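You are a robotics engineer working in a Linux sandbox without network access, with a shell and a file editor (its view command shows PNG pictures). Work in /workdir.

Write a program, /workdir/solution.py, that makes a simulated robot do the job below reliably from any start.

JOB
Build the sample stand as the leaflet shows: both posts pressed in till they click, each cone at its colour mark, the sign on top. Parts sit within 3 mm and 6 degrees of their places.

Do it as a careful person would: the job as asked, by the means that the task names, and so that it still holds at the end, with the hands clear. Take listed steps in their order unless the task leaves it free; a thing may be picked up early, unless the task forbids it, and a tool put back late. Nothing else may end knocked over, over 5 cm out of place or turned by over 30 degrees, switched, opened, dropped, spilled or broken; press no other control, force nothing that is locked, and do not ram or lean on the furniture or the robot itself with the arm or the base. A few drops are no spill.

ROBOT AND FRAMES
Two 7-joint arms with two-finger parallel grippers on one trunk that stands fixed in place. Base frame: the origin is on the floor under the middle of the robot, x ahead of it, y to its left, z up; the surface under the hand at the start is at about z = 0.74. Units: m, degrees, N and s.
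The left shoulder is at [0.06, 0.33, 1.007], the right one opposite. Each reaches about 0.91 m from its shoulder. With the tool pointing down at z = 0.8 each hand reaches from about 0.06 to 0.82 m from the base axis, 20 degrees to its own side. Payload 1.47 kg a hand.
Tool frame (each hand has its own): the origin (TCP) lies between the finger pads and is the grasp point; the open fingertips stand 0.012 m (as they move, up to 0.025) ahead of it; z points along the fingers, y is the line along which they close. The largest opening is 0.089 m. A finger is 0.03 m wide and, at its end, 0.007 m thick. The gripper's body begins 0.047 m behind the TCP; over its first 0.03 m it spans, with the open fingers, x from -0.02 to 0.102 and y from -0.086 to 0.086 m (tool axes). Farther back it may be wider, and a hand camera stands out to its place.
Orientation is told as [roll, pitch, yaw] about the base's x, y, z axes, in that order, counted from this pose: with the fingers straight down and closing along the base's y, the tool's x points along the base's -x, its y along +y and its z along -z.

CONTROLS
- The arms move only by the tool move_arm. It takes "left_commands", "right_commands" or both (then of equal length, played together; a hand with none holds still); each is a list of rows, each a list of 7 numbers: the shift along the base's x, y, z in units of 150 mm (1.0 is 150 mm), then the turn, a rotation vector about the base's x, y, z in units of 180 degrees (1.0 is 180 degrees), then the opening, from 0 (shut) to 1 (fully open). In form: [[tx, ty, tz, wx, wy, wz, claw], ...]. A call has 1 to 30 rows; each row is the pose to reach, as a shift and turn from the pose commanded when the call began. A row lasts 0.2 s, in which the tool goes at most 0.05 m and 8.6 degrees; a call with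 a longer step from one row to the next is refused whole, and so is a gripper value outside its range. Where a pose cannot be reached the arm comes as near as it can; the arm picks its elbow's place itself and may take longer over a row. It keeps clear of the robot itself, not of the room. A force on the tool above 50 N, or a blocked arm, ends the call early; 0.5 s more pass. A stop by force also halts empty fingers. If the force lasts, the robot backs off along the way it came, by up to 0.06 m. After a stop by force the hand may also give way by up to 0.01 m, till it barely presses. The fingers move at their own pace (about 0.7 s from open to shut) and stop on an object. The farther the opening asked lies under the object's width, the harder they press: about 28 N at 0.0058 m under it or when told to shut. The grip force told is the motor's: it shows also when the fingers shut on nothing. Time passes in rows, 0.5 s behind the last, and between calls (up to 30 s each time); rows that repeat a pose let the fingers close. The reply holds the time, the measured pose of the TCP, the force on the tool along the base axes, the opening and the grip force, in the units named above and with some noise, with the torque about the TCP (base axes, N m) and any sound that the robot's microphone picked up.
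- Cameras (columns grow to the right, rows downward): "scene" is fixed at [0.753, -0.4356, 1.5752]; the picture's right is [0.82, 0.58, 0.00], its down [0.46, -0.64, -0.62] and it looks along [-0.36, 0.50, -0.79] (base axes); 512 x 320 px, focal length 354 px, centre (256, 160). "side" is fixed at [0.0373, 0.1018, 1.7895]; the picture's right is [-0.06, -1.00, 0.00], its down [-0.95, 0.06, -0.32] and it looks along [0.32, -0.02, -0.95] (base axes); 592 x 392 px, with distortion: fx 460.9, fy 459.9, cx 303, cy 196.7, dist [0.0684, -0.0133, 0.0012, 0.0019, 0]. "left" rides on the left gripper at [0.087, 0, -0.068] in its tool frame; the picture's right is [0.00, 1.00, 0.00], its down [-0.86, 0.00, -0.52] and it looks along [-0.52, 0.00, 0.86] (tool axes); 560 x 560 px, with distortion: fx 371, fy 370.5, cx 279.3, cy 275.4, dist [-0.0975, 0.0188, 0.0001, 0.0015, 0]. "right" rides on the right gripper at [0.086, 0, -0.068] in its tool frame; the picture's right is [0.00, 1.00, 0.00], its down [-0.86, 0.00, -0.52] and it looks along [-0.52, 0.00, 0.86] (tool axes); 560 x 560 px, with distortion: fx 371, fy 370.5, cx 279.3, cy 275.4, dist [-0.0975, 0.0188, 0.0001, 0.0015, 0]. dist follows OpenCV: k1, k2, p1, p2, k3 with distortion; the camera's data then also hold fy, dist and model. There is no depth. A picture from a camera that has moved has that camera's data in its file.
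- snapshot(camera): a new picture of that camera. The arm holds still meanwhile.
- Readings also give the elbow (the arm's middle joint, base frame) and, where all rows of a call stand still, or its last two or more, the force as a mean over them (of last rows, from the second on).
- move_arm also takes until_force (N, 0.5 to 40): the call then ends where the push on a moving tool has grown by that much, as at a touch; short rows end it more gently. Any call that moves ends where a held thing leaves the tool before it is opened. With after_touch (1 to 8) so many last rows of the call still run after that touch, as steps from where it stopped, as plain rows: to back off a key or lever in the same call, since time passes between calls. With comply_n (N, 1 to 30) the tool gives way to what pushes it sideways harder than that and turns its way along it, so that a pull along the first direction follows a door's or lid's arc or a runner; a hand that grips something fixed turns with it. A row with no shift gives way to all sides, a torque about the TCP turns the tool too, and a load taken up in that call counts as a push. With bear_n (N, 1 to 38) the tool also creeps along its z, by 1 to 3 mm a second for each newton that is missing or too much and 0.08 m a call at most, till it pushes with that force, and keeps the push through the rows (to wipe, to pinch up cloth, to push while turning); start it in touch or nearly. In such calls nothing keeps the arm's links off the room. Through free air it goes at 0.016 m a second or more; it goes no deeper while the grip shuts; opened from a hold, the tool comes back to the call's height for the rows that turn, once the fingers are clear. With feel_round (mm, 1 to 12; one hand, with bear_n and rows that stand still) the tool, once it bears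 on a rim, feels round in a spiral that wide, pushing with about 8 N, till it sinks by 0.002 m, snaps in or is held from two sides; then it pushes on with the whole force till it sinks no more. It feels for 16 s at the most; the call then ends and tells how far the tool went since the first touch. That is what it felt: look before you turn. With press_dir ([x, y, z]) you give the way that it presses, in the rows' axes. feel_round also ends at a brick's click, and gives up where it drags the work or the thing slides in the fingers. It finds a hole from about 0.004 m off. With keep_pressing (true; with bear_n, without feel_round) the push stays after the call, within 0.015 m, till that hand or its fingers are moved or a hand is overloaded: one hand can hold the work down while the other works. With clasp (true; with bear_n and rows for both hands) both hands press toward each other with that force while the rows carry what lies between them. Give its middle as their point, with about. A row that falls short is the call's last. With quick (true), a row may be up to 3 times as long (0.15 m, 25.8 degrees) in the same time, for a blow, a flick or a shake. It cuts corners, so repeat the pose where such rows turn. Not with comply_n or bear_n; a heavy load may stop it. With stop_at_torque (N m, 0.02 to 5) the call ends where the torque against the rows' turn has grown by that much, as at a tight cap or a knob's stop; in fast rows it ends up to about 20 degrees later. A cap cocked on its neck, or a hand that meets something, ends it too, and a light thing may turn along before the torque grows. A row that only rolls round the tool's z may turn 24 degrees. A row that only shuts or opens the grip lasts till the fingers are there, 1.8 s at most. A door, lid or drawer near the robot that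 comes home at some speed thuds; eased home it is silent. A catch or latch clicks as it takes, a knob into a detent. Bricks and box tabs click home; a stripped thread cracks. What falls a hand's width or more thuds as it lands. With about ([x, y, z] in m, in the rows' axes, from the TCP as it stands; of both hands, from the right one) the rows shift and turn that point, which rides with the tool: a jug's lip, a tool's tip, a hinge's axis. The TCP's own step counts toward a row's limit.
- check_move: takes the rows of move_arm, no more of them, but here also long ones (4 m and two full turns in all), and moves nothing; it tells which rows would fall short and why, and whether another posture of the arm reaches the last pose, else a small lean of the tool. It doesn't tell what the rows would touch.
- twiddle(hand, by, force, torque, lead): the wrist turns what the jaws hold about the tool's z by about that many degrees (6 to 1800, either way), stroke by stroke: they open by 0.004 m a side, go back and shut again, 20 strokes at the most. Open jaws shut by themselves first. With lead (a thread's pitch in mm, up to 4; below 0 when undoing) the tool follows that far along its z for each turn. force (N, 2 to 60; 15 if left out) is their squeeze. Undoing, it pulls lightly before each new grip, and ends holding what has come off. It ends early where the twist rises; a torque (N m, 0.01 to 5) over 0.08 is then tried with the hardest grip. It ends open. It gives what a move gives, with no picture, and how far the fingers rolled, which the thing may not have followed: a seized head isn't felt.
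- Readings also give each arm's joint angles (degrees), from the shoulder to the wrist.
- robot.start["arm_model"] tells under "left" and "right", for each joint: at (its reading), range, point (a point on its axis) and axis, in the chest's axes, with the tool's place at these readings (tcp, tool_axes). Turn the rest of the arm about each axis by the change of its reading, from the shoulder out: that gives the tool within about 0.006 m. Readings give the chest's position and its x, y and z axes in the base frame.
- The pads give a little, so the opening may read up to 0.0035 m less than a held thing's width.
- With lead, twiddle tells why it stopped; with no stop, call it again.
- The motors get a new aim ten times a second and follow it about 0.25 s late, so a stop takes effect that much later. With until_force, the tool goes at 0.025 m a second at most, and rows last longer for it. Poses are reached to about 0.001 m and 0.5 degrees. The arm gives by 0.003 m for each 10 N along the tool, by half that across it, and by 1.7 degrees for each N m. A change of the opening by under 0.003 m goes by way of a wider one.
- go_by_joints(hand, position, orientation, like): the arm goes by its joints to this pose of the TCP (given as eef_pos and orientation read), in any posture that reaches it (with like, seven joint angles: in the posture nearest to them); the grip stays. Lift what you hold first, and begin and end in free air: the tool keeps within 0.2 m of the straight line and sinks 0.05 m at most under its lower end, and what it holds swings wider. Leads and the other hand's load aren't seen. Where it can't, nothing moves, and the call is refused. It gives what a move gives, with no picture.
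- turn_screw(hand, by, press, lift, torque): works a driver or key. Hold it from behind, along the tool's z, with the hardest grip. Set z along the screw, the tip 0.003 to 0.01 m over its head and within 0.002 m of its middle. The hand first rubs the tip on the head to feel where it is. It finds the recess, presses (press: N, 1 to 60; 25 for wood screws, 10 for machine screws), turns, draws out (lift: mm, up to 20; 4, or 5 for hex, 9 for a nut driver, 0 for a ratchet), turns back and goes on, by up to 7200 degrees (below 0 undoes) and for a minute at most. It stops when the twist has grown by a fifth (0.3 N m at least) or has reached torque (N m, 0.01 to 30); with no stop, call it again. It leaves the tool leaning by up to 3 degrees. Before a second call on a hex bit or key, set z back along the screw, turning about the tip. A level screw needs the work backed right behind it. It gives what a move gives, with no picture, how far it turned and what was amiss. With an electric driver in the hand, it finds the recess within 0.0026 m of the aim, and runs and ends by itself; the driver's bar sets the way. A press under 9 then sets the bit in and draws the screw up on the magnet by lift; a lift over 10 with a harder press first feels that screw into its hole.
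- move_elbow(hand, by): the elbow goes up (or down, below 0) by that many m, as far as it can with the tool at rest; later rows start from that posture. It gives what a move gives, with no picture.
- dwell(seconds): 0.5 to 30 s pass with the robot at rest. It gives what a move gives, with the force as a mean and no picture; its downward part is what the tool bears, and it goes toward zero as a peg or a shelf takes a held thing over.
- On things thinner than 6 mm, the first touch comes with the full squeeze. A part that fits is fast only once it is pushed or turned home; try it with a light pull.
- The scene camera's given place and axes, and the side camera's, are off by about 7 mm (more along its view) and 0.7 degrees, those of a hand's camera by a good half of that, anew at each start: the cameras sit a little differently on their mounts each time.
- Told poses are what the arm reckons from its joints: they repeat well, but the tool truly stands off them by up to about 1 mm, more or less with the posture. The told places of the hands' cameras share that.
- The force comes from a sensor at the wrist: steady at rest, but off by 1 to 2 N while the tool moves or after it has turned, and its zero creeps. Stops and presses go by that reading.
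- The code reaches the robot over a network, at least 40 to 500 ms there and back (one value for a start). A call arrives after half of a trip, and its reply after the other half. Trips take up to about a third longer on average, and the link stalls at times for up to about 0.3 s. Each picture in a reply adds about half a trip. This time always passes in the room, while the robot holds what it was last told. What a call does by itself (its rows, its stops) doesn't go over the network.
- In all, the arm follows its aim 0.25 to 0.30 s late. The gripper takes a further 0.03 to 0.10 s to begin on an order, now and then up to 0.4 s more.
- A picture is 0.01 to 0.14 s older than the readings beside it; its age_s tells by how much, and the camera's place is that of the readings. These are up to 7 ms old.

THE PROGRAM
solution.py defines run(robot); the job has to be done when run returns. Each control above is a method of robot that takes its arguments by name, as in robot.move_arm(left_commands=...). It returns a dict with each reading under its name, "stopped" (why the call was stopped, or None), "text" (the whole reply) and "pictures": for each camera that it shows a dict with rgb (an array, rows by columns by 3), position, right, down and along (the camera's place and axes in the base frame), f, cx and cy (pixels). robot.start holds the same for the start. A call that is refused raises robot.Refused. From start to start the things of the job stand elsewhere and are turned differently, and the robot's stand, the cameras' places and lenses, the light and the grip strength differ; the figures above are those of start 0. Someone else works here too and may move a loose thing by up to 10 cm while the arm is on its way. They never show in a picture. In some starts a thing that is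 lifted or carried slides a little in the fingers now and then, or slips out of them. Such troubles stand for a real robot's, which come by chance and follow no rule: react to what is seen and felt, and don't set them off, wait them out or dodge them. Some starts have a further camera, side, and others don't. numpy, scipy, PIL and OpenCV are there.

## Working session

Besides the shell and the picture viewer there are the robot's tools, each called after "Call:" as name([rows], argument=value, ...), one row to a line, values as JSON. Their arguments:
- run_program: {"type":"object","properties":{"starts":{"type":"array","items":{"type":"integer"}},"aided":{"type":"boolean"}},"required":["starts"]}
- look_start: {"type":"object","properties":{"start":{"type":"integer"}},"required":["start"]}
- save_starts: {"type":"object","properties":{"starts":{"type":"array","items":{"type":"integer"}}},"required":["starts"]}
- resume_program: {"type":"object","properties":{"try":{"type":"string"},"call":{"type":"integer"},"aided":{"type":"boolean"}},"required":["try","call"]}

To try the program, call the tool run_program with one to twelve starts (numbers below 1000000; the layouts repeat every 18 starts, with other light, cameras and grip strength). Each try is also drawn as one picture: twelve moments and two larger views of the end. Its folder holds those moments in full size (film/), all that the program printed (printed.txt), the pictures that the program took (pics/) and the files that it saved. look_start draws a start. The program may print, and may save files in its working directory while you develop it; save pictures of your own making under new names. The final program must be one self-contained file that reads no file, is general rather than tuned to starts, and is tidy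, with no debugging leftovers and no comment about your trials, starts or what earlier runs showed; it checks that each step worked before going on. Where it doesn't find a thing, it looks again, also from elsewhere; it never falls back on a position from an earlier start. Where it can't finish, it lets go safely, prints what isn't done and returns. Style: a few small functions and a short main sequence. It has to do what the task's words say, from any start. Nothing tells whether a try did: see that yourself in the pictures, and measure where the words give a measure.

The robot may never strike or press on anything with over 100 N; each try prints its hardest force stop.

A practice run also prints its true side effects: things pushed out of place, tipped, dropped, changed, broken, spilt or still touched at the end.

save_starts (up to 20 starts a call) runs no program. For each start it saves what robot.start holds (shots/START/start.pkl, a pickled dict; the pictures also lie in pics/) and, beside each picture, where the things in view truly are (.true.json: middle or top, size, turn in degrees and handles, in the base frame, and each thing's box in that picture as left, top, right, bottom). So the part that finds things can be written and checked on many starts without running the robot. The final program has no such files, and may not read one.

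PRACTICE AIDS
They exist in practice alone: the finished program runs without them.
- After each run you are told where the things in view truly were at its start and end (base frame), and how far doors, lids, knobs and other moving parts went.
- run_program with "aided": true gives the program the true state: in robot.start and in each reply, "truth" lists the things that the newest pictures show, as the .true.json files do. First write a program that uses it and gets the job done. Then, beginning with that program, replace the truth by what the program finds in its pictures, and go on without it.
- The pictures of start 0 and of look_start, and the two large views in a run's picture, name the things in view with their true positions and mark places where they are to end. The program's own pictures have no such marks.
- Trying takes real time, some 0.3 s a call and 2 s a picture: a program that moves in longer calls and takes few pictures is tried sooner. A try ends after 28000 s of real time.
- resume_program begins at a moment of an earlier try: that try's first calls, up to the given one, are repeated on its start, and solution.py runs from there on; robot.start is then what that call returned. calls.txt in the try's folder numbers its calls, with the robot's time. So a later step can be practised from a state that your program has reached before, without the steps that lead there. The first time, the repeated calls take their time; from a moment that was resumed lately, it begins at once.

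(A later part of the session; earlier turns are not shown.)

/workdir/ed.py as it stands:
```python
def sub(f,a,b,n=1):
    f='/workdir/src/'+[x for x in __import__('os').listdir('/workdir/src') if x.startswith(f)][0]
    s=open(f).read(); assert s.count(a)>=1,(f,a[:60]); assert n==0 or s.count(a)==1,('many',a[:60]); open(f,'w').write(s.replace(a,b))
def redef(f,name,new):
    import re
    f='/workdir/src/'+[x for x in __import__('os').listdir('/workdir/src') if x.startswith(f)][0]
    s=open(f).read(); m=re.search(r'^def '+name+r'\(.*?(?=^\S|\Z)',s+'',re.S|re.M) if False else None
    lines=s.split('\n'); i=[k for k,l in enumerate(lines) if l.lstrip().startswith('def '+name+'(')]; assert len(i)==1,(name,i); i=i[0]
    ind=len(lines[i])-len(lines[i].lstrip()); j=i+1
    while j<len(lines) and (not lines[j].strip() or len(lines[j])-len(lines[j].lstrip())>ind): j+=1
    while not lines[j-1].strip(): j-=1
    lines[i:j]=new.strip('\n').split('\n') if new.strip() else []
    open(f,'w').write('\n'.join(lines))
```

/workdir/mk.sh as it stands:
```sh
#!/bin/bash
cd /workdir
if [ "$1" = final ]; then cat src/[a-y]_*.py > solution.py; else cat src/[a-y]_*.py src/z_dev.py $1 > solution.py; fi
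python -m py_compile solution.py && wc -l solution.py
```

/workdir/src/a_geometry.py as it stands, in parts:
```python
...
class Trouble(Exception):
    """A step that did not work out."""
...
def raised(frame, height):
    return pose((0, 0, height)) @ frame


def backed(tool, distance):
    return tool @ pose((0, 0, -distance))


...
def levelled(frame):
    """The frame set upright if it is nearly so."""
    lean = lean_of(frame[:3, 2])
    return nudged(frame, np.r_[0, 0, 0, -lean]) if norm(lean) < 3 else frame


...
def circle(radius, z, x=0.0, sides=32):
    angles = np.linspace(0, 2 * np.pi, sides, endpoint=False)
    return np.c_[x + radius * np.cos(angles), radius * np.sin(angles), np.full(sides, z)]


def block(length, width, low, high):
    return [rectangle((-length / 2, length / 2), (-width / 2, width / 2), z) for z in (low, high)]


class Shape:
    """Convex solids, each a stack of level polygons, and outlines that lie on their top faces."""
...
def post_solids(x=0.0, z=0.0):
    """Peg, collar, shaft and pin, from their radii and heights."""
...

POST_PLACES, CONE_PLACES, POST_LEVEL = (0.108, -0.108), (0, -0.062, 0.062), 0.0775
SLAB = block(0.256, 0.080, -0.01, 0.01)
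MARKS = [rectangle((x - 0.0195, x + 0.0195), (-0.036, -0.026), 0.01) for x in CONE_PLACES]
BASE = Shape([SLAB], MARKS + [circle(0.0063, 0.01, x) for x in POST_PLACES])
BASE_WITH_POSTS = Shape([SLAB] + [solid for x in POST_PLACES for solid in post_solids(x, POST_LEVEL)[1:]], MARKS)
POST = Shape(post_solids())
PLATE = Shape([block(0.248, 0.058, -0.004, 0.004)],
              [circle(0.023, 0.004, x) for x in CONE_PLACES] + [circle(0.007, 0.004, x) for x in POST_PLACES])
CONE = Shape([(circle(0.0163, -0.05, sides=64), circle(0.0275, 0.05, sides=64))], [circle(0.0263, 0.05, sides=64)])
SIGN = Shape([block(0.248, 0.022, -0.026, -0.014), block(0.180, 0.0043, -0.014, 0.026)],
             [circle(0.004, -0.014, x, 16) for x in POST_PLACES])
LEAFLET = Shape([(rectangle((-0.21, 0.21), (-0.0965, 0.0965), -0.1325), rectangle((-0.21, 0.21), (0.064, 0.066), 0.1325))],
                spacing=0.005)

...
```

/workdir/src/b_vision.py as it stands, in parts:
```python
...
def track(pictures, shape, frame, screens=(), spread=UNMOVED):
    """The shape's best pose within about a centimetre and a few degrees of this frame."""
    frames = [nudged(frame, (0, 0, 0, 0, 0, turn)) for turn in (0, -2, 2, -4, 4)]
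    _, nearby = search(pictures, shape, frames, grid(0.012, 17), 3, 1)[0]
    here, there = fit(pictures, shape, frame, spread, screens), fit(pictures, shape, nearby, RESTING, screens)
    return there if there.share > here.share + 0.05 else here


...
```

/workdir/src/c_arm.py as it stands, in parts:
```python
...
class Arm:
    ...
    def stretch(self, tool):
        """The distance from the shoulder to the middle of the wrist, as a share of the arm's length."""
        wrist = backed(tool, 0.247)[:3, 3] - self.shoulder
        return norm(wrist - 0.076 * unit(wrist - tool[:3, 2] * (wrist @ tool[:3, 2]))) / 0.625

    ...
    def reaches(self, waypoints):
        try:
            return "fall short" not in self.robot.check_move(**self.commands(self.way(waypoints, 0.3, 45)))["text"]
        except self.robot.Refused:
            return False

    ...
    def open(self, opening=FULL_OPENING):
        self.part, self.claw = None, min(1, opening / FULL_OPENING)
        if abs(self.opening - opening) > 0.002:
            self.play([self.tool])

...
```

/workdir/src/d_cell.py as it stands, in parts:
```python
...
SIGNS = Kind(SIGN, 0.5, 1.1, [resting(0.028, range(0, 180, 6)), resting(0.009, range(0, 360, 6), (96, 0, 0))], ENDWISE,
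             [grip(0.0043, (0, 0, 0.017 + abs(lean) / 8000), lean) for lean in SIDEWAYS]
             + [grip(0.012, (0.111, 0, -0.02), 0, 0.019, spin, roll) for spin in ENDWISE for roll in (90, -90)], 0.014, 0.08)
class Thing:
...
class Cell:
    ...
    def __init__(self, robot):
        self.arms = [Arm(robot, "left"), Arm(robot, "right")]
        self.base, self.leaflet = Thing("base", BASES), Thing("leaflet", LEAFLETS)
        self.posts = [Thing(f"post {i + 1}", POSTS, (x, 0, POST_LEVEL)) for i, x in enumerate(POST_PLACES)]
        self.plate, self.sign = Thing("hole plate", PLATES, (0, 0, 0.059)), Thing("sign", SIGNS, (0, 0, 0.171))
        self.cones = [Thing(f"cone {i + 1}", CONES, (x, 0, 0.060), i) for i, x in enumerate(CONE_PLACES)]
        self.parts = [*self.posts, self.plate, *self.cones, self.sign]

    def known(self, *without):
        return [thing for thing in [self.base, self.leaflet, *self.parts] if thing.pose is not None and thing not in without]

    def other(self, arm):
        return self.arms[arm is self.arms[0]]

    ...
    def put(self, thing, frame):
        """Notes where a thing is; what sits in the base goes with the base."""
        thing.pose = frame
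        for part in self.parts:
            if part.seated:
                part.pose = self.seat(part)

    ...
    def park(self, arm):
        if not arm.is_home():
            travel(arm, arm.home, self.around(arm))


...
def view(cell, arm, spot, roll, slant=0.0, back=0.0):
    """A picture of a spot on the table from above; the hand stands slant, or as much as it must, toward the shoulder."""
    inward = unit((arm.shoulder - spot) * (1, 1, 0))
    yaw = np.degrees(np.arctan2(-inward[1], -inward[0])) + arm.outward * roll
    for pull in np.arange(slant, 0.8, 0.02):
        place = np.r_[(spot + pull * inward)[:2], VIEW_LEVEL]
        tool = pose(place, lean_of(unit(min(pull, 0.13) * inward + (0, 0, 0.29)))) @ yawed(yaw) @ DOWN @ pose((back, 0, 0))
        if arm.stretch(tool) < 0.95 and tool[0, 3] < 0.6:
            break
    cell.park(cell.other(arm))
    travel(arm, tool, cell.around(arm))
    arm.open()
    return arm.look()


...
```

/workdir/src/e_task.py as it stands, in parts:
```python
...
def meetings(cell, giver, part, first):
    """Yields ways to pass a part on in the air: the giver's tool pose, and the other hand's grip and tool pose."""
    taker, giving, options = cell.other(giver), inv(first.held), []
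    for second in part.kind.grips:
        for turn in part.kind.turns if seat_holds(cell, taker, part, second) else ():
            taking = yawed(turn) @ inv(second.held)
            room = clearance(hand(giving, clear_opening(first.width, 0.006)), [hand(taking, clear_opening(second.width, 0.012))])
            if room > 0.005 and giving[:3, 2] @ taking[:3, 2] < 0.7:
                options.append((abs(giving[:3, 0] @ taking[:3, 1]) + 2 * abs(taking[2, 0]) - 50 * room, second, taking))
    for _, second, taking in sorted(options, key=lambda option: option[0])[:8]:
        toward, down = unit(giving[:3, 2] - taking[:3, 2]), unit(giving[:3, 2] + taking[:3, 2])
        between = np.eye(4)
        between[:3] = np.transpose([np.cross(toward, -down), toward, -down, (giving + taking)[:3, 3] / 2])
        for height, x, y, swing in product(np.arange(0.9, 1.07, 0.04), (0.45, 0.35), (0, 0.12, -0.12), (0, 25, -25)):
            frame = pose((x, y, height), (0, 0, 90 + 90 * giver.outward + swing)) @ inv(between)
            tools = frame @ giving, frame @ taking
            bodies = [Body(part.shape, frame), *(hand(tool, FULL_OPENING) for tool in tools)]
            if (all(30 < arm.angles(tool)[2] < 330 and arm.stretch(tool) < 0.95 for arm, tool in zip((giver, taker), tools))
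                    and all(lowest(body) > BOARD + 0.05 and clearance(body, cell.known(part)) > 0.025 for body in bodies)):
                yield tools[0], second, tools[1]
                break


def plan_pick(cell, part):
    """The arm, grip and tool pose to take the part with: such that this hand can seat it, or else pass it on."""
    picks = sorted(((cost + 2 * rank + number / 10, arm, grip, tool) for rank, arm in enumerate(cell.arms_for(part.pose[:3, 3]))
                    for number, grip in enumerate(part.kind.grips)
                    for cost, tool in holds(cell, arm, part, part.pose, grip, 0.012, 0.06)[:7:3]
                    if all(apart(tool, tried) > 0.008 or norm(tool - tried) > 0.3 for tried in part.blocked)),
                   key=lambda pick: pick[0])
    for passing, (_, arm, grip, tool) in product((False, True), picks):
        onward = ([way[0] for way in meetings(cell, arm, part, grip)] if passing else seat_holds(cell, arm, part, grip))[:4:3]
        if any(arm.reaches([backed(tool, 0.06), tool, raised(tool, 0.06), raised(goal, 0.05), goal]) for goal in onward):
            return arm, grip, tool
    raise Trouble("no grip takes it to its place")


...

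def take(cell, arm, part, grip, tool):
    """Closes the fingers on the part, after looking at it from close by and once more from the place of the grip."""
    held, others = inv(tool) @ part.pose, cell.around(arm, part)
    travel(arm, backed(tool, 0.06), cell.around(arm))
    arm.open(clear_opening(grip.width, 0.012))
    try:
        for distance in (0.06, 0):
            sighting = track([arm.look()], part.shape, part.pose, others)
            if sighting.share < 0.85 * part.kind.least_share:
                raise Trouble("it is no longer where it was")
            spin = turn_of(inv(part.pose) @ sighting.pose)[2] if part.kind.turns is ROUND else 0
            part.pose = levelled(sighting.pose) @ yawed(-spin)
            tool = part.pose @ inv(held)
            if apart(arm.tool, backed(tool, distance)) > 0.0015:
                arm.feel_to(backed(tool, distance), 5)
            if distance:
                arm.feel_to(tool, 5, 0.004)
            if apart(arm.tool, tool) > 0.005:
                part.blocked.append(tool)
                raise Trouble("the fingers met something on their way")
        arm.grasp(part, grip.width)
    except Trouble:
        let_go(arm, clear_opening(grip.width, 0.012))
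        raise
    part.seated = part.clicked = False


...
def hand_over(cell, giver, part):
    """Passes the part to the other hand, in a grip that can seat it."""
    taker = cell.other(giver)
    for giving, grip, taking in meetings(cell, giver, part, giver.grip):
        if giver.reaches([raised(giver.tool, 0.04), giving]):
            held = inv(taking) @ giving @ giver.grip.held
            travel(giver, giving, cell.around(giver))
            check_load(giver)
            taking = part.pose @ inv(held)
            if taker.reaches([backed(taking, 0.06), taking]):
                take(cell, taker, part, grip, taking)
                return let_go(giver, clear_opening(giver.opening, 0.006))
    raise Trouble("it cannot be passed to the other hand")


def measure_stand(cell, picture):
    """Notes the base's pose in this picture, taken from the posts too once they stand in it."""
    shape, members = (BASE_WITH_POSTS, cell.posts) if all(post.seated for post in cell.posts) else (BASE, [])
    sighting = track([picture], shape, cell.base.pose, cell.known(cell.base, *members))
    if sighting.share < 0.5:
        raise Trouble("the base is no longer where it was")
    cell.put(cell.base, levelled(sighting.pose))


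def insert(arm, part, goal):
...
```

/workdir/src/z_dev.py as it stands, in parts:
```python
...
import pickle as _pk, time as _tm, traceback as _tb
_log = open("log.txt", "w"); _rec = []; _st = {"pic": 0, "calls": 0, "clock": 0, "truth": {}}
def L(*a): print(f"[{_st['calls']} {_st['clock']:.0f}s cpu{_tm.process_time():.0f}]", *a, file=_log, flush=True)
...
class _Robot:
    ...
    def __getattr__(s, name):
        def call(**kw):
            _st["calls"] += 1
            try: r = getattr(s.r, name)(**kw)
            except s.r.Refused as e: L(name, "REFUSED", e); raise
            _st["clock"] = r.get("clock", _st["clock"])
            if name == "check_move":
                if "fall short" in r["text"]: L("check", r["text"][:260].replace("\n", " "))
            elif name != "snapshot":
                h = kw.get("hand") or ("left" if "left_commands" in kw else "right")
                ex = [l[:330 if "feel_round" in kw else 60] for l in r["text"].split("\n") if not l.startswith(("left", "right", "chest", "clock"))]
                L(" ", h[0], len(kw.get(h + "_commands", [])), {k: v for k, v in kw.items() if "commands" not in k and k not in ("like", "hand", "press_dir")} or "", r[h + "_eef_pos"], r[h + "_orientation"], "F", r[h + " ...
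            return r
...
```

```bash
cd /workdir && cat > lg.sh <<'E'
#!/bin/bash
# lg.sh RUN [from call] [to call] [all]: key lines of a run's log
awk -v a=${2:-0} -v b=${3:-99999} '{c=substr($1,2)+0; if (c>=a && c<=b) print}' /workdir/runs/$1*/log.txt | { if [ -z "$4" ]; then grep -v "^\[[^]]*\]   [lr] [0-9]* .*w 0\.[0-9]*$\|  picture\|accept -> .* (0\."; else cat; fi; } | grep -v "tint\|mark_of" | sed 's/ [0-9]*s cpu[0-9]*\]/]/; s/stopped in row/STOP/; s/ tilt0.0//; s/{.until_force.: \([0-9]*\)}/uf\1/' | cut -c1-${W:-175}
E
./lg.sh 010 0 42 all | grep -v "accept\|picture" | tail -48
```

```text
[3] check right hand would fall short: row 3, 4, 5, 6, 7, 8, 9 (row 3: the arm would meet the other arm; short by 0.142 m and 28.0 degrees; another posture of the arm reaches 
[4] check right hand would fall short: row 3, 4, 5, 6, 7, 8, 9 (row 3: the arm would meet the other arm; short by 0.142 m and 28.0 degrees; another posture of the arm reaches 
[5] check right hand would fall short: row 3, 4, 5, 6, 7, 8, 9, 10 (row 3: the arm would meet the other arm; short by 0.14 m and 28.0 degrees; another posture of the arm reach
[6] check right hand would fall short: row 3, 4, 5, 6, 7, 8, 9 (row 3: the arm would meet the other arm; short by 0.14 m and 28.0 degrees; another posture of the arm reaches t
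[7] plan_pick -> left grip 8 (0.6147,-0.1230,0.7700) tilt19.6 yaw179.6
[8]   l 14  [0.5707, -0.1124, 0.9255] [-13.8, 6.5, 102.3] F [-0.4, 0.0, 0.2] w 0.0887
[9]   l 14  [0.5948, -0.1226, 0.8263] [-0.3, 19.5, 179.5] F [0.2, 0.1, 0.1] w 0.0887
[10]   l 1  [0.5948, -0.1226, 0.8263] [-0.3, 19.5, 179.5] F [0.1, 0.2, 0.0] w 0.064
[11] track -> CONE (0.6489,-0.1226,0.7618) tilt84.4 yaw-0.5 share 0.76 views 1.0
[12]   l 16 uf5 [0.6148, -0.1223, 0.7693] [0.0, 19.8, 179.6] F [-0.2, 0.1, 0.1] w 0.064
[13] track -> CONE (0.6495,-0.1224,0.7620) tilt84.4 yaw-0.6 share 0.87 views 1.0
[14]   l 1  [0.6146, -0.1222, 0.7693] [0.0, 19.8, 179.6] F [-0.1, 0.0, -0.1] w 0.0388
[15]   l 4  [0.6152, -0.1225, 0.8091] [0.0, 19.8, 179.6] F [-0.1, 0.1, -0.3] w 0.0388
[16] track_held -> CONE (0.6503,-0.1229,0.8012) tilt84.8 yaw-1.8 share 0.86 views 0.9 moved(tool) [0.  0.2 0.6] [ 0.1 -0.3 -0.7]
[16] hand_over 
[18]   l 12  [0.475, 0.015, 0.9293] [9.6, 30.3, 149.8] F [-0.3, 0.0, -0.6] w 0.0388
[19]   l 12  [0.3356, 0.1513, 0.8798] [-1.3, 52.3, 113.5] F [0.1, 0.2, -0.2] w 0.0388
[20] track_held -> CONE (0.3498,0.1191,0.8921) tilt52.2 yaw-64.7 share 0.92 views 0.9 moved(tool) [0.9 0.1 1. ] [ 0.   0.  -0.1]
[22]   r 20  [0.3845, 0.0443, 0.9562] [-0.3, 52.4, -65.2] F [-0.6, 0.3, 0.6] w 0.0887
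[23]   r 1  [0.3845, 0.0443, 0.9562] [-0.3, 52.4, -65.2] F [-0.6, 0.5, 0.8] w 0.0781
[24] track -> CONE (0.3492,0.1202,0.8923) tilt52.2 yaw-64.6 share 0.67 views 1.0
[25]   r 16 uf5 [0.3652, 0.0878, 0.9202] [0.5, 52.0, -64.0] F [0.0, -0.1, -0.3] w 0.0781
[26] track -> CONE (0.3493,0.1203,0.8916) tilt51.6 yaw-64.6 share 0.66 views 1.0
[27]   r 1  [0.3651, 0.0876, 0.9203] [0.5, 52.1, -64.0] F [0.0, -0.4, -0.1] w 0.0524
[28]   l 1  [0.3356, 0.1514, 0.88] [-1.3, 52.4, 113.5] F [0.0, 0.1, -0.1] w 0.0503
[29]   l 4  [0.3324, 0.1587, 0.8866] [-1.3, 52.4, 113.5] F [-0.1, 0.1, -0.3] w 0.0503
[29] hand_over TROUBLE the arm did not get where it was sent
[30]   l 18  [0.3195, 0.4699, 1.0803] [0.2, 0.2, 74.8] F [0.0, 0.0, -0.4] w 0.0503
[31] track_held -> CONE (0.3492,0.1206,0.8914) tilt51.8 yaw-64.7 share 0.70 views 0.8 moved(tool) [0.  0.  0.3] [0.1 0.1 0. ]
[33]   r 13  [0.4346, 0.0059, 0.9409] [0.3, 0.2, -74.8] F [-0.1, -0.2, -0.4] w 0.0524
[34] track_held -> CONE (0.4347,0.0058,0.8941) tilt0.2 yaw-75.2 share 0.85 views 0.8 moved(tool) [0.1 0.  0.2] [0.  0.2 0. ]
[34] track -> BASE_WITH_POSTS (0.4343,0.0686,0.7613) yaw-90.2 share 0.63 views 0.1
[34] measure_stand -> (0.4343,0.0686,0.7613) yaw-90.2
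[35]   r 3  [0.4336, 0.0062, 0.9267] [0.3, 0.2, -74.8] F [-0.3, -0.1, -0.6] w 0.0524
[35] insert goal (0.4341,0.0068,0.8682) tilt0.2 yaw-74.7 off [-0.5 -0.6 58.5] [ 0.07 -0.16 -0.05]
[36]   r 16 uf4 [0.4335, 0.0069, 0.8944] [0.3, 0.2, -74.8] F [0.1, 0.1, -0.1] w 0.0524
[37]   r 16 uf4 [0.4335, 0.0065, 0.8699] [0.3, 0.2, -74.8] F [-0.1, -0.3, 0.6] w 0.0524 STOP 16 (right hand): the force on the tool change
[37] insert -> True off [-0.6 -0.3  1.7] [ 0.07 -0.16 -0.05]
[38]   r 1  [0.4335, 0.0065, 0.8698] [0.3, 0.2, -74.8] F [0.2, -0.2, -0.1] w 0.064
[39]   r 4  [0.4335, 0.0061, 0.9198] [0.3, 0.2, -74.8] F [0.2, -0.1, -0.1] w 0.064
[40]   r 13  [0.3738, 0.0149, 1.0498] [-0.1, 0.0, -7.9] F [0.6, -0.6, -0.2] w 0.064
[41]   r 1  [0.3738, 0.0148, 1.0498] [-0.1, 0.0, -7.9] F [0.6, -0.3, 0.0] w 0.0887
[42] track -> CONE (0.3835,-0.1211,0.8030) yaw4.3 share 0.76 views 1.0
[42] track -> CONE (0.4712,-0.1494,0.8035) tilt0.4 yaw6.6 share 0.83 views 0.9
[42] track -> SIGN (0.3073,-0.0967,0.7781) yaw99.8 share 0.86 views 1.0
[42] track -> CONE (0.4340,0.0067,0.8232) tilt0.2 yaw-75.2 share 0.66 views 0.8
[42] is_seated -> True [-0.1 -0.   1.8]
[42] mount =========== cone 1
```

View /workdir/runs/010_start3/film.png

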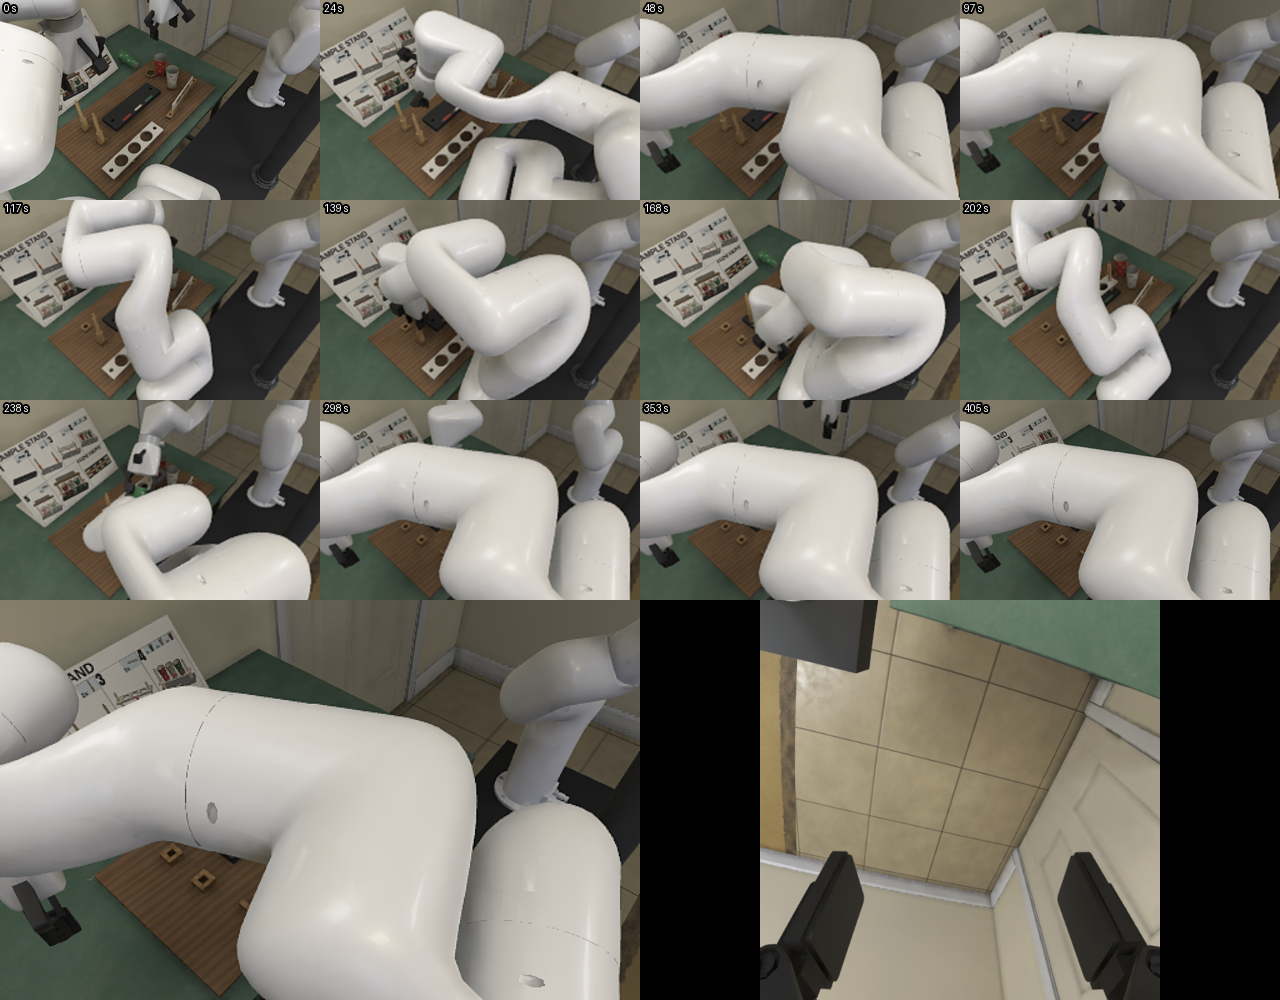

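```bash
cd /workdir && ./lg.sh 010 43 | grep -v "track -> \(CONE\|SIGN\)" | cut -c1-150
```

```text
[44] is_seated -> False [190.2 -49.3 -18.3]
[45] plan_pick -> right grip 0 (0.3844,-0.1214,0.8480) yaw-160.7
[54] track_held -> CONE (0.3837,-0.1214,0.8427) tilt0.5 yaw4.3 share 0.79 views 0.8 moved(tool) [-0.2  0.1 -0. ] [0.5 0.3 0. ]
[58] track_held -> CONE (0.4323,0.0681,0.8939) tilt0.3 yaw105.1 share 0.82 views 0.8 moved(tool) [ 1.4 -1.1  0.2] [ 0.2  0.2 -0. ]
[58] track -> BASE_WITH_POSTS (0.4337,0.0692,0.7623) tilt0.3 yaw-90.3 share 0.73 views 0.5
[58] measure_stand -> (0.4337,0.0692,0.7623) yaw-90.3
[59] insert goal (0.4344,0.0685,0.8679) tilt0.8 yaw-60.1 off [ 0.4  0.3 58.3] [-0.27  0.09 -0.27]
[61]   r 16 uf4 [0.4342, 0.0695, 0.8682] [0.4, -0.7, -60.3] F [0.2, 0.2, 0.5] w 0.0524 STOP 16 (right hand): the force on the tool change
[61] insert -> True off [-0.2  1.   0.3] [-0.27  0.09 -0.17]
[66] is_seated -> True [-0.4 -0.1  0.3]
[66] mount =========== cone 2
[68] is_seated -> False [280.2  39.1 -18.6]
[69] plan_pick -> right grip 0 (0.4718,-0.1492,0.8486) yaw-98.4
[78] track_held -> CONE (0.4720,-0.1497,0.8428) tilt0.1 yaw6.6 share 0.74 views 0.8 moved(tool) [ 0.5 -0.3 -0.3] [-0.1  0.2 -0. ]
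[82] track_held -> CONE (0.4320,0.1306,0.8946) tilt0.3 yaw-165.3 share 0.66 views 0.8 moved(tool) [0.5 1.8 0. ] [-0.3  0.1 -0. ]
[82] track -> BASE_WITH_POSTS (0.4345,0.0692,0.7622) yaw-90.3 share 0.50 views 0.1
[82] measure_stand TROUBLE the base is no longer where it was
[82] fit_in TROUBLE the base is no longer where it was
[83] track_held -> CONE (0.4318,0.1308,0.8947) tilt0.2 yaw-165.3 share 0.70 views 0.8 moved(tool) [-0.2  0.2 -0.1] [ 0.1 -0.3 -0. ]
[86] track_held -> CONE (0.4342,0.1310,0.8954) tilt0.3 yaw-165.3 share 0.68 views 0.8 moved(tool) [0.1 0.2 0.4] [-0.2  0.1  0. ]
[86] track -> BASE_WITH_POSTS (0.4337,0.0692,0.7617) tilt0.1 yaw-90.2 share 0.66 views 0.1
[86] measure_stand -> (0.4337,0.0692,0.7617) yaw-90.2
[87] insert goal (0.4359,0.1314,0.8667) tilt0.6 yaw89.7 off [-0.5  0.3 57.5] [-0.15 -0.16 -0.13]
[89]   r 16 uf4 [0.4353, 0.1322, 0.8673] [-0.5, -0.5, 89.6] F [-0.1, 0.2, 0.6] w 0.0524 STOP 16 (right hand): the force on the tool change
[89] insert -> True off [-0.6  0.8  0.6] [-0.05 -0.16 -0.13]
[96] is_seated -> True [2.2 1.9 0.4]
[96] mount =========== sign
[100] is_seated -> False [ 166.6 -125.5 -154.5]
[101] plan_pick -> right grip 0 (0.3075,-0.0969,0.7952) yaw-80.2
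[109] track_held -> SIGN (0.3086,-0.0971,0.8187) tilt0.4 yaw99.6 share 0.74 views 0.3 moved(tool) [-0.2 -0.7  0.2] [ 0.2 -0.4  0.1]
[112] track_held -> SIGN (0.3540,0.0693,0.9666) tilt0.2 yaw89.5 share 0.76 views 0.3 moved(tool) [-0.3 -0.  -0.2] [0.2 0.1 0.3]
[112] track -> BASE_WITH_POSTS (0.4341,0.0689,0.7617) yaw-90.3 share 0.73 views 0.5
[112] measure_stand -> (0.4341,0.0689,0.7617) yaw-90.3
[114] track_held -> SIGN (0.4338,0.0688,0.9660) tilt0.2 yaw89.5 share 0.82 views 0.3 moved(tool) [-0.  -0.4  0.1] [ 0.1 -0.1  0. ]
[115] insert goal (0.4344,0.0687,0.9497) tilt0.6 yaw-89.9 off [-0.1 -0.  19.4] [-0.27 -0.23  0.27]
[116]   r 13 uf4 [0.4345, 0.0687, 0.9504] [0.8, -0.3, -89.6] F [-0.1, 0.0, 0.4] w 0.004 STOP 13 (right hand): the force on the tool change
[116] insert -> True off [ 0.1 -0.   0.7] [-0.37 -0.23  0.27]
[121] is_seated -> True [-1.2  0.6  0.7]
```

```bash
cd /workdir && python - <<'E'
from ed import *
sub('a','''BASE_WITH_POSTS = Shape([SLAB] + [solid for x in POST_PLACES for solid in post_solids(x, POST_LEVEL)[1:]], MARKS)
POST = Shape(post_solids())
PLATE = Shape([block(0.248, 0.058, -0.004, 0.004)],
              [circle(0.023, 0.004, x) for x in CONE_PLACES] + [circle(0.007, 0.004, x) for x in POST_PLACES])
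''','''POST = Shape(post_solids())
HOLES = [circle(0.023, 0.004, x) for x in CONE_PLACES]
PLATE = Shape([block(0.248, 0.058, -0.004, 0.004)], HOLES + [circle(0.007, 0.004, x) for x in POST_PLACES])
FRAME = [SLAB] + [solid for x in POST_PLACES for solid in post_solids(x, POST_LEVEL)[1:]]
BASE_WITH_POSTS = Shape(FRAME, MARKS)
BASE_WITH_PLATE = Shape(FRAME + [block(0.248, 0.058, PLATE_LEVEL - 0.004, PLATE_LEVEL + 0.004)],
                        MARKS + [hole + (0, 0, PLATE_LEVEL) for hole in HOLES])
''')
sub('a','POST_PLACES, CONE_PLACES, POST_LEVEL = (0.108, -0.108), (0, -0.062, 0.062), 0.0775\n','POST_PLACES, CONE_PLACES = (0.108, -0.108), (0, -0.062, 0.062)  # along the base\nPOST_LEVEL, PLATE_LEVEL, CONE_LEVEL, SIGN_LEVEL = 0.0775, 0.059, 0.060, 0.171  # over the middle of the base\n')
sub('d','(0, 0, 0.059)), Thing("sign", SIGNS, (0, 0, 0.171))','(0, 0, PLATE_LEVEL)), Thing("sign", SIGNS, (0, 0, SIGN_LEVEL))')
sub('d','(x, 0, 0.060), i)','(x, 0, CONE_LEVEL), i)')
sub('d','''    def other(self, arm):''','''    def stand(self):
        """The shape of the base with what is built on it so far, and the things that this shape stands for."""
        if self.plate.seated:
            return BASE_WITH_PLATE, [self.base, *self.posts, self.plate]
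        return (BASE_WITH_POSTS, [self.base, *self.posts]) if all(post.seated for post in self.posts) else (BASE, [self.base])

    def other(self, arm):''')
redef('e','measure_stand','''
def measure_stand(cell, picture):
    shape, members = cell.stand()
    sighting = track([picture], shape, cell.base.pose, cell.known(*members))
    if sighting.share > 0.5:
        cell.put(cell.base, levelled(sighting.pose))
    elif sighting.views > 0.1:
        raise Trouble("the base is no longer where it was")
''')
sub('e','and arm.stretch(tool) < 0.95 for arm, tool','and 0.42 < arm.stretch(tool) < 0.95 for arm, tool')
sub('e','if giver.reaches([raised(giver.tool, 0.04), giving]):','if giver.reaches([raised(giver.tool, 0.04), giving, backed(giving, 0.05)]):')
sub('e','''        if any(arm.reaches([backed(tool, 0.06), tool, raised(tool, 0.06), raised(goal, 0.05), goal]) for goal in onward):
            return arm, grip, tool
''','''        for goal in onward:
            cell.park(cell.other(arm))
            if arm.reaches([backed(tool, 0.06), tool, raised(tool, 0.06), raised(goal, 0.05), goal]):
                return arm, grip, tool
''')
sub('e','''    cell.park(cell.other(arm))
    take(cell, arm, part, grip, tool)''','''    take(cell, arm, part, grip, tool)''')
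sub('z','''            _st["clock"] = r.get("clock", _st["clock"])
''','''            _st["clock"] = r.get("clock", _st["clock"]); _txt.write(f"--- {_st['calls']} {name}\\n" + "\\n".join(l for l in r["text"].split("\\n") if not l.startswith("chest")) + "\\n"); _txt.flush()
''')
sub('z','_log = open("log.txt", "w");','_log = open("log.txt", "w"); _txt = open("text.txt", "w");')
E
./mk.sh
```

```text
1129 solution.py
```

Call:
run_program(starts=[0,2,9,16])

```text
start 0: the program ran to its end; ended at 524 s after 243 calls; force stops 0; side effects: none; picture: runs/011_start0/film.png
truly, at the start (base frame, m): white hole plate middle [0.29, 0.26, 0.768], turned -90.0 degrees; red sample cone middle [0.444, -0.27, 0.761], turned -160.0 degrees; cream sample cone middle [0.415, -0.102, 0.802], turned 120.0 degrees; green sample cone middle [0.599, -0.086, 0.79], turned -110.0 degrees; header sign middle [0.279, -0.019, 0.778], turned 71.0 degrees; wooden post middle [0.405, 0.31, 0.835], turned -90.0 degrees; wooden post middle [0.495, 0.31, 0.835], turned -90.0 degrees; stand leaflet middle [0.724, 0.243, 0.873], turned -85.0 degrees; slate stand base middle [0.435, 0.12, 0.762], turned -90.0 degrees; sample kit board middle [0.405, 0.12, 0.754], turned -90.0 degrees; blue tape gun middle [0.399, 0.729, 0.769], turned 10.0 degrees
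truly, at the end (base frame, m): white hole plate middle [0.436, 0.12, 0.821], turned -90.0 degrees; red sample cone middle [0.438, 0.184, 0.823], turned -120.0 degrees; cream sample cone middle [0.434, 0.121, 0.822], turned 131.0 degrees; green sample cone middle [0.434, 0.058, 0.822], turned -127.0 degrees; header sign middle [0.436, 0.119, 0.933], turned 90.0 degrees; wooden post middle [0.436, 0.228, 0.84], turned -102.0 degrees; wooden post middle [0.435, 0.012, 0.84], turned -153.0 degrees; blue tape gun middle [0.399, 0.729, 0.769], turned 10.0 degrees
solution.py:363: RuntimeWarning: invalid value encountered in scalar divide
  return Sighting(frame, share, len(shown) / np.mean([len(picture.outline(shape, frame)[0]) for picture in pictures]))
The stand is built.
calls 243 pictures 66 clock 524.1 cpu 43

start 2: the program ran to its end; ended at 445 s after 228 calls; force stops 0; side effects: none; picture: runs/011_start2/film.png
truly, at the start (base frame, m): white hole plate middle [0.39, 0.26, 0.768], turned -90.0 degrees; red sample cone middle [0.54, -0.242, 0.79], turned 45.0 degrees; cream sample cone middle [0.468, -0.141, 0.802], turned -38.0 degrees; green sample cone middle [0.588, -0.12, 0.802], turned -153.0 degrees; header sign middle [0.39, -0.03, 0.778], turned -90.0 degrees; wooden post middle [0.505, 0.31, 0.835], turned -90.0 degrees; wooden post middle [0.595, 0.31, 0.835], turned -90.0 degrees; slate stand base middle [0.535, 0.12, 0.762], turned -90.0 degrees; sample kit board middle [0.505, 0.12, 0.754], turned -90.0 degrees; stand leaflet middle [0.803, 0.161, 0.873], turned -94.0 degrees
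truly, at the end (base frame, m): white hole plate middle [0.535, 0.119, 0.821], turned -90.0 degrees; red sample cone middle [0.535, 0.183, 0.822], turned 61.0 degrees; cream sample cone middle [0.535, 0.121, 0.822], turned -18.0 degrees; green sample cone middle [0.535, 0.058, 0.822], turned -164.0 degrees; header sign middle [0.536, 0.119, 0.933], turned -90.0 degrees; wooden post middle [0.535, 0.228, 0.84], turned -95.0 degrees; wooden post middle [0.535, 0.012, 0.84], turned -147.0 degrees
solution.py:363: RuntimeWarning: invalid value encountered in scalar divide
  return Sighting(frame, share, len(shown) / np.mean([len(picture.outline(shape, frame)[0]) for picture in pictures]))
The stand is built.
calls 228 pictures 67 clock 445.1 cpu 56

start 9: the program ran to its end; ended at 767 s after 399 calls; force stops 0; side effects: none; picture: runs/011_start9/film.png
truly, at the start (base frame, m): white hole plate middle [0.29, 0.06, 0.768], turned -90.0 degrees; red sample cone middle [0.5, -0.456, 0.761], turned -163.0 degrees; cream sample cone middle [0.344, -0.283, 0.802], turned -71.0 degrees; green sample cone middle [0.546, -0.264, 0.802], turned -121.0 degrees; header sign middle [0.29, -0.23, 0.778], turned -90.0 degrees; wooden post middle [0.405, 0.11, 0.835], turned -90.0 degrees; wooden post middle [0.495, 0.11, 0.835], turned -90.0 degrees; slate stand base middle [0.435, -0.08, 0.762], turned -90.0 degrees; sample kit board middle [0.405, -0.08, 0.754], turned -90.0 degrees
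truly, at the end (base frame, m): white hole plate middle [0.435, -0.081, 0.821], turned -90.0 degrees; red sample cone middle [0.436, -0.019, 0.822], turned 175.0 degrees; cream sample cone middle [0.327, -0.296, 0.8], turned -19.0 degrees; green sample cone middle [0.546, -0.264, 0.802], turned -121.0 degrees; header sign middle [0.29, -0.23, 0.778], turned -90.0 degrees; wooden post middle [0.435, 0.028, 0.84], turned -95.0 degrees; wooden post middle [0.435, -0.188, 0.84], turned 112.0 degrees; blue tape gun middle [0.399, 0.529, 0.769], turned 10.0 degrees; address label middle [0.58, 0.665, 0.815], turned -90.0 degrees
post 1: it slipped out of the fingers
post 1: the fingers met something on their way
cone 1: it cannot be passed to the other hand
cone 1: it cannot be passed to the other hand
cone 1: it cannot be passed to the other hand
cone 1: it cannot be passed to the other hand
cone 1: it cannot be passed to the other hand
cone 1: there is no free way
cone 1: there is no free way
cone 1: there is no free way
cone 1: there is no free way
cone 1: there is no free way
cone 1: there is no free way
cone 1: there is no free way
cone 1: there is no free way
cone 1: there is no free way
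cone 1: there is no free way
cone 1: there is no free way
cone 1: there is no free way
cone 1: there is no free way
cone 1: there is no free way
cone 1: there is no free way
cone 1: there is no free way
cone 1: there is no free way
cone 1: there is no free way
cone 1: there is no free way
cone 1: there is no free way
cone 1: there is no free way
cone 1: there is no free way
cone 1: there is no free way
cone 1: there is no free way
cone 1: there is no free way
Stopped: the cone 1 could not be put in its place. Not in place: cone 1, cone 3, sign
calls 399 pictures 114 clock 767.3 cpu 113

start 16: the program ran to its end; ended at 252 s after 55 calls; force stops 0; side effects: none; picture: runs/011_start16/film.png
truly, at the start (base frame, m): white hole plate middle [0.29, 0.16, 0.768], turned -90.0 degrees; red sample cone middle [0.471, -0.322, 0.79], turned 57.0 degrees; cream sample cone middle [0.385, -0.17, 0.802], turned -90.0 degrees; green sample cone middle [0.644, -0.108, 0.761], turned 108.0 degrees; header sign middle [0.29, -0.13, 0.778], turned -90.0 degrees; wooden post middle [0.405, 0.21, 0.835], turned -90.0 degrees; wooden post middle [0.495, 0.21, 0.835], turned -90.0 degrees; slate stand base middle [0.435, 0.02, 0.762], turned -90.0 degrees; sample kit board middle [0.405, 0.02, 0.754], turned -90.0 degrees; stand leaflet middle [0.71, 0.132, 0.873], turned -87.0 degrees
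truly, at the end (base frame, m): white hole plate middle [0.29, 0.16, 0.768], turned -90.0 degrees; red sample cone middle [0.471, -0.322, 0.79], turned 57.0 degrees; cream sample cone middle [0.385, -0.17, 0.802], turned -90.0 degrees; green sample cone middle [0.644, -0.108, 0.761], turned 108.0 degrees; header sign middle [0.29, -0.13, 0.778], turned -90.0 degrees; wooden post middle [0.405, 0.21, 0.835], turned -90.0 degrees; wooden post middle [0.495, 0.21, 0.835], turned -90.0 degrees; blue tape gun middle [0.399, 0.629, 0.769], turned 10.0 degrees
Stopped: the cone 3 is nowhere to be seen. Not in place: post 1, post 2, hole plate, cone 1, cone 2, cone 3, sign
calls 55 pictures 23 clock 252.4 cpu 131
```

```bash
cd /workdir && ./lg.sh 011_start9 | grep -n "mount\|TROUBLE\|plan_pick\|hand_over\|insert ->\|is_seated\|check" | cut -c1-190 | head -60
```

```text
15:[32] mount =========== post 1
18:[35] is_seated -> False [-298.7   60.7   -3.6]
19:[36] plan_pick -> left grip 0 (0.4959,0.1099,0.8852) yaw47.5
24:[46] travel TROUBLE it slipped out of the fingers
25:[46] fit_in TROUBLE it slipped out of the fingers
44:[53] is_seated -> False [-84.3 139.3 -80.3]
51:[57] plan_pick -> left grip 3 (0.5761,-0.0969,0.7769) tilt15.8 yaw39.5
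54:[62] take TROUBLE the fingers met something on their way
58:[65] is_seated -> False [-84.  138.9 -80.2]
65:[68] plan_pick -> left grip 11 (0.5697,-0.1012,0.7820) tilt15.1 yaw43.7
69:[76] hand_over 
79:[98] insert -> True off [ 0.4 -0.2  0.9] [-0.    0.13 -0.28]
85:[103] is_seated -> True [0.2 0.3 1. ]
86:[103] mount =========== post 2
89:[107] is_seated -> False [-82.  -30.9  -2.1]
90:[108] plan_pick -> left grip 0 (0.4048,0.1093,0.8869) yaw64.5
99:[121] insert -> True off [ 0.2 -0.1  1.3] [ 0.1   0.07 -0.03]
103:[126] is_seated -> True [-0.3  0.   1.3]
104:[126] mount =========== hole plate
106:[128] is_seated -> False [-139.6 -145.5  -51.8]
107:[129] plan_pick -> left grip 0 (0.2897,0.0712,0.7795) yaw90.0
117:[145] insert -> True off [ 0.4 -0.2  1.3] [-0.19 -0.37  0.02]
121:[150] is_seated -> True [1.3 0.1 1.2]
122:[150] mount =========== cone 2
125:[153] is_seated -> False [439.8  64.7 -63. ]
126:[154] plan_pick -> right grip 5 (0.4972,-0.4465,0.7693) tilt1.4 yaw-73.6
130:[163] hand_over 
140:[188] insert -> True off [0.4 0.5 0.4] [-0.27 -0.16 -0.3 ]
143:[193] is_seated -> True [0.8 1.3 0.5]
144:[193] mount =========== cone 1
147:[197] is_seated -> False [203.  -92.1 -17.7]
148:[198] plan_pick -> right grip 0 (0.3439,-0.2832,0.8501) yaw-89.0
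152:[206] hand_over 
153:[206] hand_over TROUBLE it cannot be passed to the other hand
155:[207] hand_over 
156:[207] hand_over TROUBLE it cannot be passed to the other hand
158:[208] hand_over 
159:[208] hand_over TROUBLE it cannot be passed to the other hand
161:[209] hand_over 
162:[209] hand_over TROUBLE it cannot be passed to the other hand
164:[210] hand_over 
165:[210] hand_over TROUBLE it cannot be passed to the other hand
185:[223] is_seated -> False [ 218.6 -108.7  -21.7]
188:[226] check right hand would fall short: row 6 (row 6: joint 2, 4 at its end (1 is at the shoulder); short by 0.051 m and 0.0 degrees; another posture of the arm reaches the l
189:[227] check right hand would fall short: row 6 (row 6: joint 2, 4 at its end (1 is at the shoulder); short by 0.051 m and 0.0 degrees; another posture of the arm reaches the l
190:[228] check right hand would fall short: row 2, 3, 4, 5 (row 2: joint 2, 4 at its end (1 is at the shoulder); short by 0.061 m and 8.0 degrees; another posture of the arm reac
191:[229] check right hand would fall short: row 2, 3, 4, 5 (row 2: joint 2, 4 at its end (1 is at the shoulder); short by 0.061 m and 8.0 degrees; another posture of the arm reac
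192:[231] plan_pick -> left grip 1 (0.2974,-0.2970,0.8347) tilt21.7 yaw-8.1
196:[242] travel TROUBLE there is no free way
197:[242] fit_in TROUBLE there is no free way
199:[244] travel TROUBLE there is no free way
200:[244] fit_in TROUBLE there is no free way
202:[246] travel TROUBLE there is no free way
203:[246] fit_in TROUBLE there is no free way
205:[248] travel TROUBLE there is no free way
206:[248] fit_in TROUBLE there is no free way
208:[250] travel TROUBLE there is no free way
209:[250] fit_in TROUBLE there is no free way
213:[258] is_seated -> False [ 219.5 -108.4  -21. ]
216:[261] check right hand would fall short: row 6 (row 6: joint 2, 4 at its end (1 is at the shoulder); short by 0.049 m and 0.0 degrees; another posture of the arm reaches the l
```

```bash
cd /workdir && grep "accept -> \(cone 3\|leaflet\)\|calibrate" runs/011_start16/log.txt | cut -c1-150 | head -12; echo; ./lg.sh 011_start0 | grep "mount\|TROUBLE\|plan_pick\|hand_over\|insert\|is_seated\|check\|feel" | cut -c1-150
```

```text
[17 38s cpu3] calibrate -> [ 1.5  1.6 -2. ] [0.01 0.05 0.06] (0.4354,0.0194,0.7620) tilt0.0 yaw-90.1
[17 38s cpu5] accept -> leaflet (0.7080,0.1303,0.8798) tilt0.0 yaw-86.7 of 0.97/0.6 0.84/0.7 0.65/0.7 0.53/0.7 0.45/0.7
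[31 78s cpu12] calibrate -> [ 0.6 -0.5 -6.2] [-0.04 -0.15  0.1 ] (0.4342,0.0192,0.7604) tilt0.0 yaw-89.5
[33 83s cpu20] accept -> cone 3 False of 0.77/3.5 0.74/4.0 0.74/3.5 0.27/4.0 0.27/1.9
[33 83s cpu26] accept -> cone 3 False of 0.68/2.3 0.52/1.2 0.43/1.2 0.31/2.0 0.29/4.0
[37 104s cpu27] accept -> cone 3 False of 0.33/0.7 0.23/0.7 0.22/1.1 0.21/2.0 0.21/1.0
[37 104s cpu29] accept -> cone 3 False of 0.49/1.1 0.48/1.1 0.42/1.4 0.42/1.1 0.41/1.3
[37 104s cpu31] accept -> cone 3 False of 0.83/0.1 0.72/0.0 0.63/0.2 0.60/0.0 0.60/0.0
[37 104s cpu39] accept -> cone 3 False of 0.71/0.5 0.54/1.1 0.47/1.1 0.46/1.3 0.42/2.0
[42 132s cpu41] accept -> cone 3 False of 0.49/0.8 0.28/0.4 0.27/0.8 0.24/1.0 0.21/1.6
[42 132s cpu43] accept -> cone 3 False of 0.40/1.0 0.36/1.3 0.32/0.9 0.32/1.3 0.30/2.0
[42 132s cpu45] accept -> cone 3 False of 0.58/0.2 0.55/1.0 0.48/0.6 0.40/1.6 0.37/1.0

[34] mount =========== post 1
[37] is_seated -> False [-299.5   60.7   -3.4]
[38] plan_pick -> left grip 0 (0.4958,0.3107,0.8857) yaw123.0
[50] insert goal (0.4351,0.0132,0.8896) tilt0.2 yaw59.9 off [ 0.3 -0.4 19.1] [-0.02 -0.03 -0.24]
[51] insert -> True off [ 0.2 -0.2  1. ] [-0.05  0.1  -0.24]
[56] is_seated -> True [-0.  -0.1  1.2]
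[56] mount =========== post 2
[58] is_seated -> False [-82.4 -30.   -3.5]
[59] plan_pick -> left grip 0 (0.4057,0.3107,0.8857) yaw102.0
[71] insert goal (0.4349,0.2287,0.8894) tilt0.1 yaw90.0 off [-0.3  0.1 19. ] [ 0.38  0.05 -0.2 ]
[72] insert -> True off [ 0.1 -0.2  1.3] [ 0.28  0.05 -0.2 ]
[77] is_seated -> True [-0.4  0.   1.3]
[77] mount =========== hole plate
[79] is_seated -> False [-139.7 -145.2  -52.2]
[80] plan_pick -> left grip 0 (0.2903,0.2720,0.7791) yaw90.0
[95] insert goal (0.4350,0.1323,0.8321) tilt0.3 yaw90.1 off [ 1.000e-01 -9.000e-01  1.086e+02] [-0.07  0.04  0.13]
[98]   l 3 {'bear_n': 8, 'feel_round': 2} [0.4355, 0.1318, 0.8326] [-0.1, -0.3, 89.3] F [0.7, 2.2, 2.4] w 0.058 the left tool went since the first tou
[99] insert -> True off [ 0.4 -0.5  0.5] [ 0.03 -0.16 -0.68]
[104] is_seated -> True [1.4 0.1 0.5]
[104] mount =========== cone 2
[107] is_seated -> False [453.4   7.4 -60.9]
[108] plan_pick -> right grip 5 (0.4441,-0.2591,0.7715) tilt1.5 yaw-90.3
[116] hand_over 
[140] insert goal (0.4350,0.1734,0.8743) tilt4.8 yaw75.1 off [-0.1  0.5 58.3] [-0.27  0.05  0.09]
[142]   l 3 {'bear_n': 8, 'feel_round': 2} [0.4356, 0.1729, 0.9165] [-0.3, 4.9, 73.0] F [0.3, 1.5, 7.2] w 0.0512 the left tool went since the first to
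[144]   l 3 {'bear_n': 8, 'feel_round': 4} [0.4361, 0.177, 0.914] [0.0, 5.3, 74.6] F [-1.3, 1.1, 7.0] w 0.0512 the left tool went since the first touc
[145] insert -> False off [ 0.9  3.5 39.8] [-0.24  0.15 -0.62]
[151] insert goal (0.4401,0.1884,0.8597) tilt5.4 yaw75.1 off [-0.2  0.3 58.1] [ 0.1  -0.33 -0.02]
[153]   l 3 {'bear_n': 8, 'feel_round': 2} [0.4411, 0.1888, 0.9138] [0.3, -5.4, 76.4] F [-0.7, -1.2, 7.4] w 0.0512 the left tool went since the first 
[155]   l 3 {'bear_n': 8, 'feel_round': 4} [0.4406, 0.1937, 0.912] [0.3, -5.1, 77.3] F [-0.2, -3.0, 7.7] w 0.0524 the left tool went since the first t
[156] insert -> False off [ 0.4  5.9 52.9] [-0.04 -0.08  2.3 ]
[162] insert goal (0.4393,0.1892,0.8578) tilt3.5 yaw75.2 off [ 0.1 -0.7 57.4] [-0.14 -0.11 -0.04]
[164]   l 3 {'bear_n': 8, 'feel_round': 2} [0.4377, 0.1869, 0.8605] [0.2, -3.6, 75.3] F [-1.4, -0.9, 3.1] w 0.0512 the left tool went since the first 
[165] insert -> True off [-1.6 -2.3  2.8] [ 0.1  -0.38 -0.06]
[170] is_seated -> True [ 1.2 -0.   2.9]
[170] mount =========== cone 1
[174] is_seated -> False [224.  -19.9 -20.4]
[175] plan_pick -> right grip 0 (0.4156,-0.1026,0.8485) yaw-70.5
[187] insert goal (0.4356,0.1194,0.8692) tilt0.8 yaw-60.0 off [-0.   0.4 58.4] [0.03 0.15 0.1 ]
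[189] insert -> True off [-0.4  0.6 -1.6] [0.03 0.15 0.1 ]
[195] is_seated -> True [-1.9 -1.  -1.5]
[195] mount =========== cone 3
[197] is_seated -> False [142.7 164.  -33.7]
[198] plan_pick -> left grip 1 (0.6001,-0.0857,0.8364) tilt20.0 yaw101.8
[211] insert goal (0.4362,0.0574,0.8688) tilt18.5 yaw89.3 off [-0.5 -0.  58.2] [0.12 0.12 0.1 ]
[213] insert -> True off [-0.9 -0.6 -1.7] [0.12 0.12 0.1 ]
[218] is_seated -> True [ 0.9 -1.  -1.8]
[218] mount =========== sign
[220] is_seated -> False [ 141.6 -157.2 -155.4]
[221] plan_pick -> left grip 0 (0.2792,-0.0194,0.7972) yaw70.8
[236] insert goal (0.4359,0.1207,0.9529) tilt0.4 yaw89.8 off [ 0.  -0.6 18.6] [-0.04  0.11 -0.05]
[237] insert -> True off [ 0.4  0.4 -1.2] [-0.04  0.11 -0.05]
[242] is_seated -> True [ 1.   0.8 -1.2]
```

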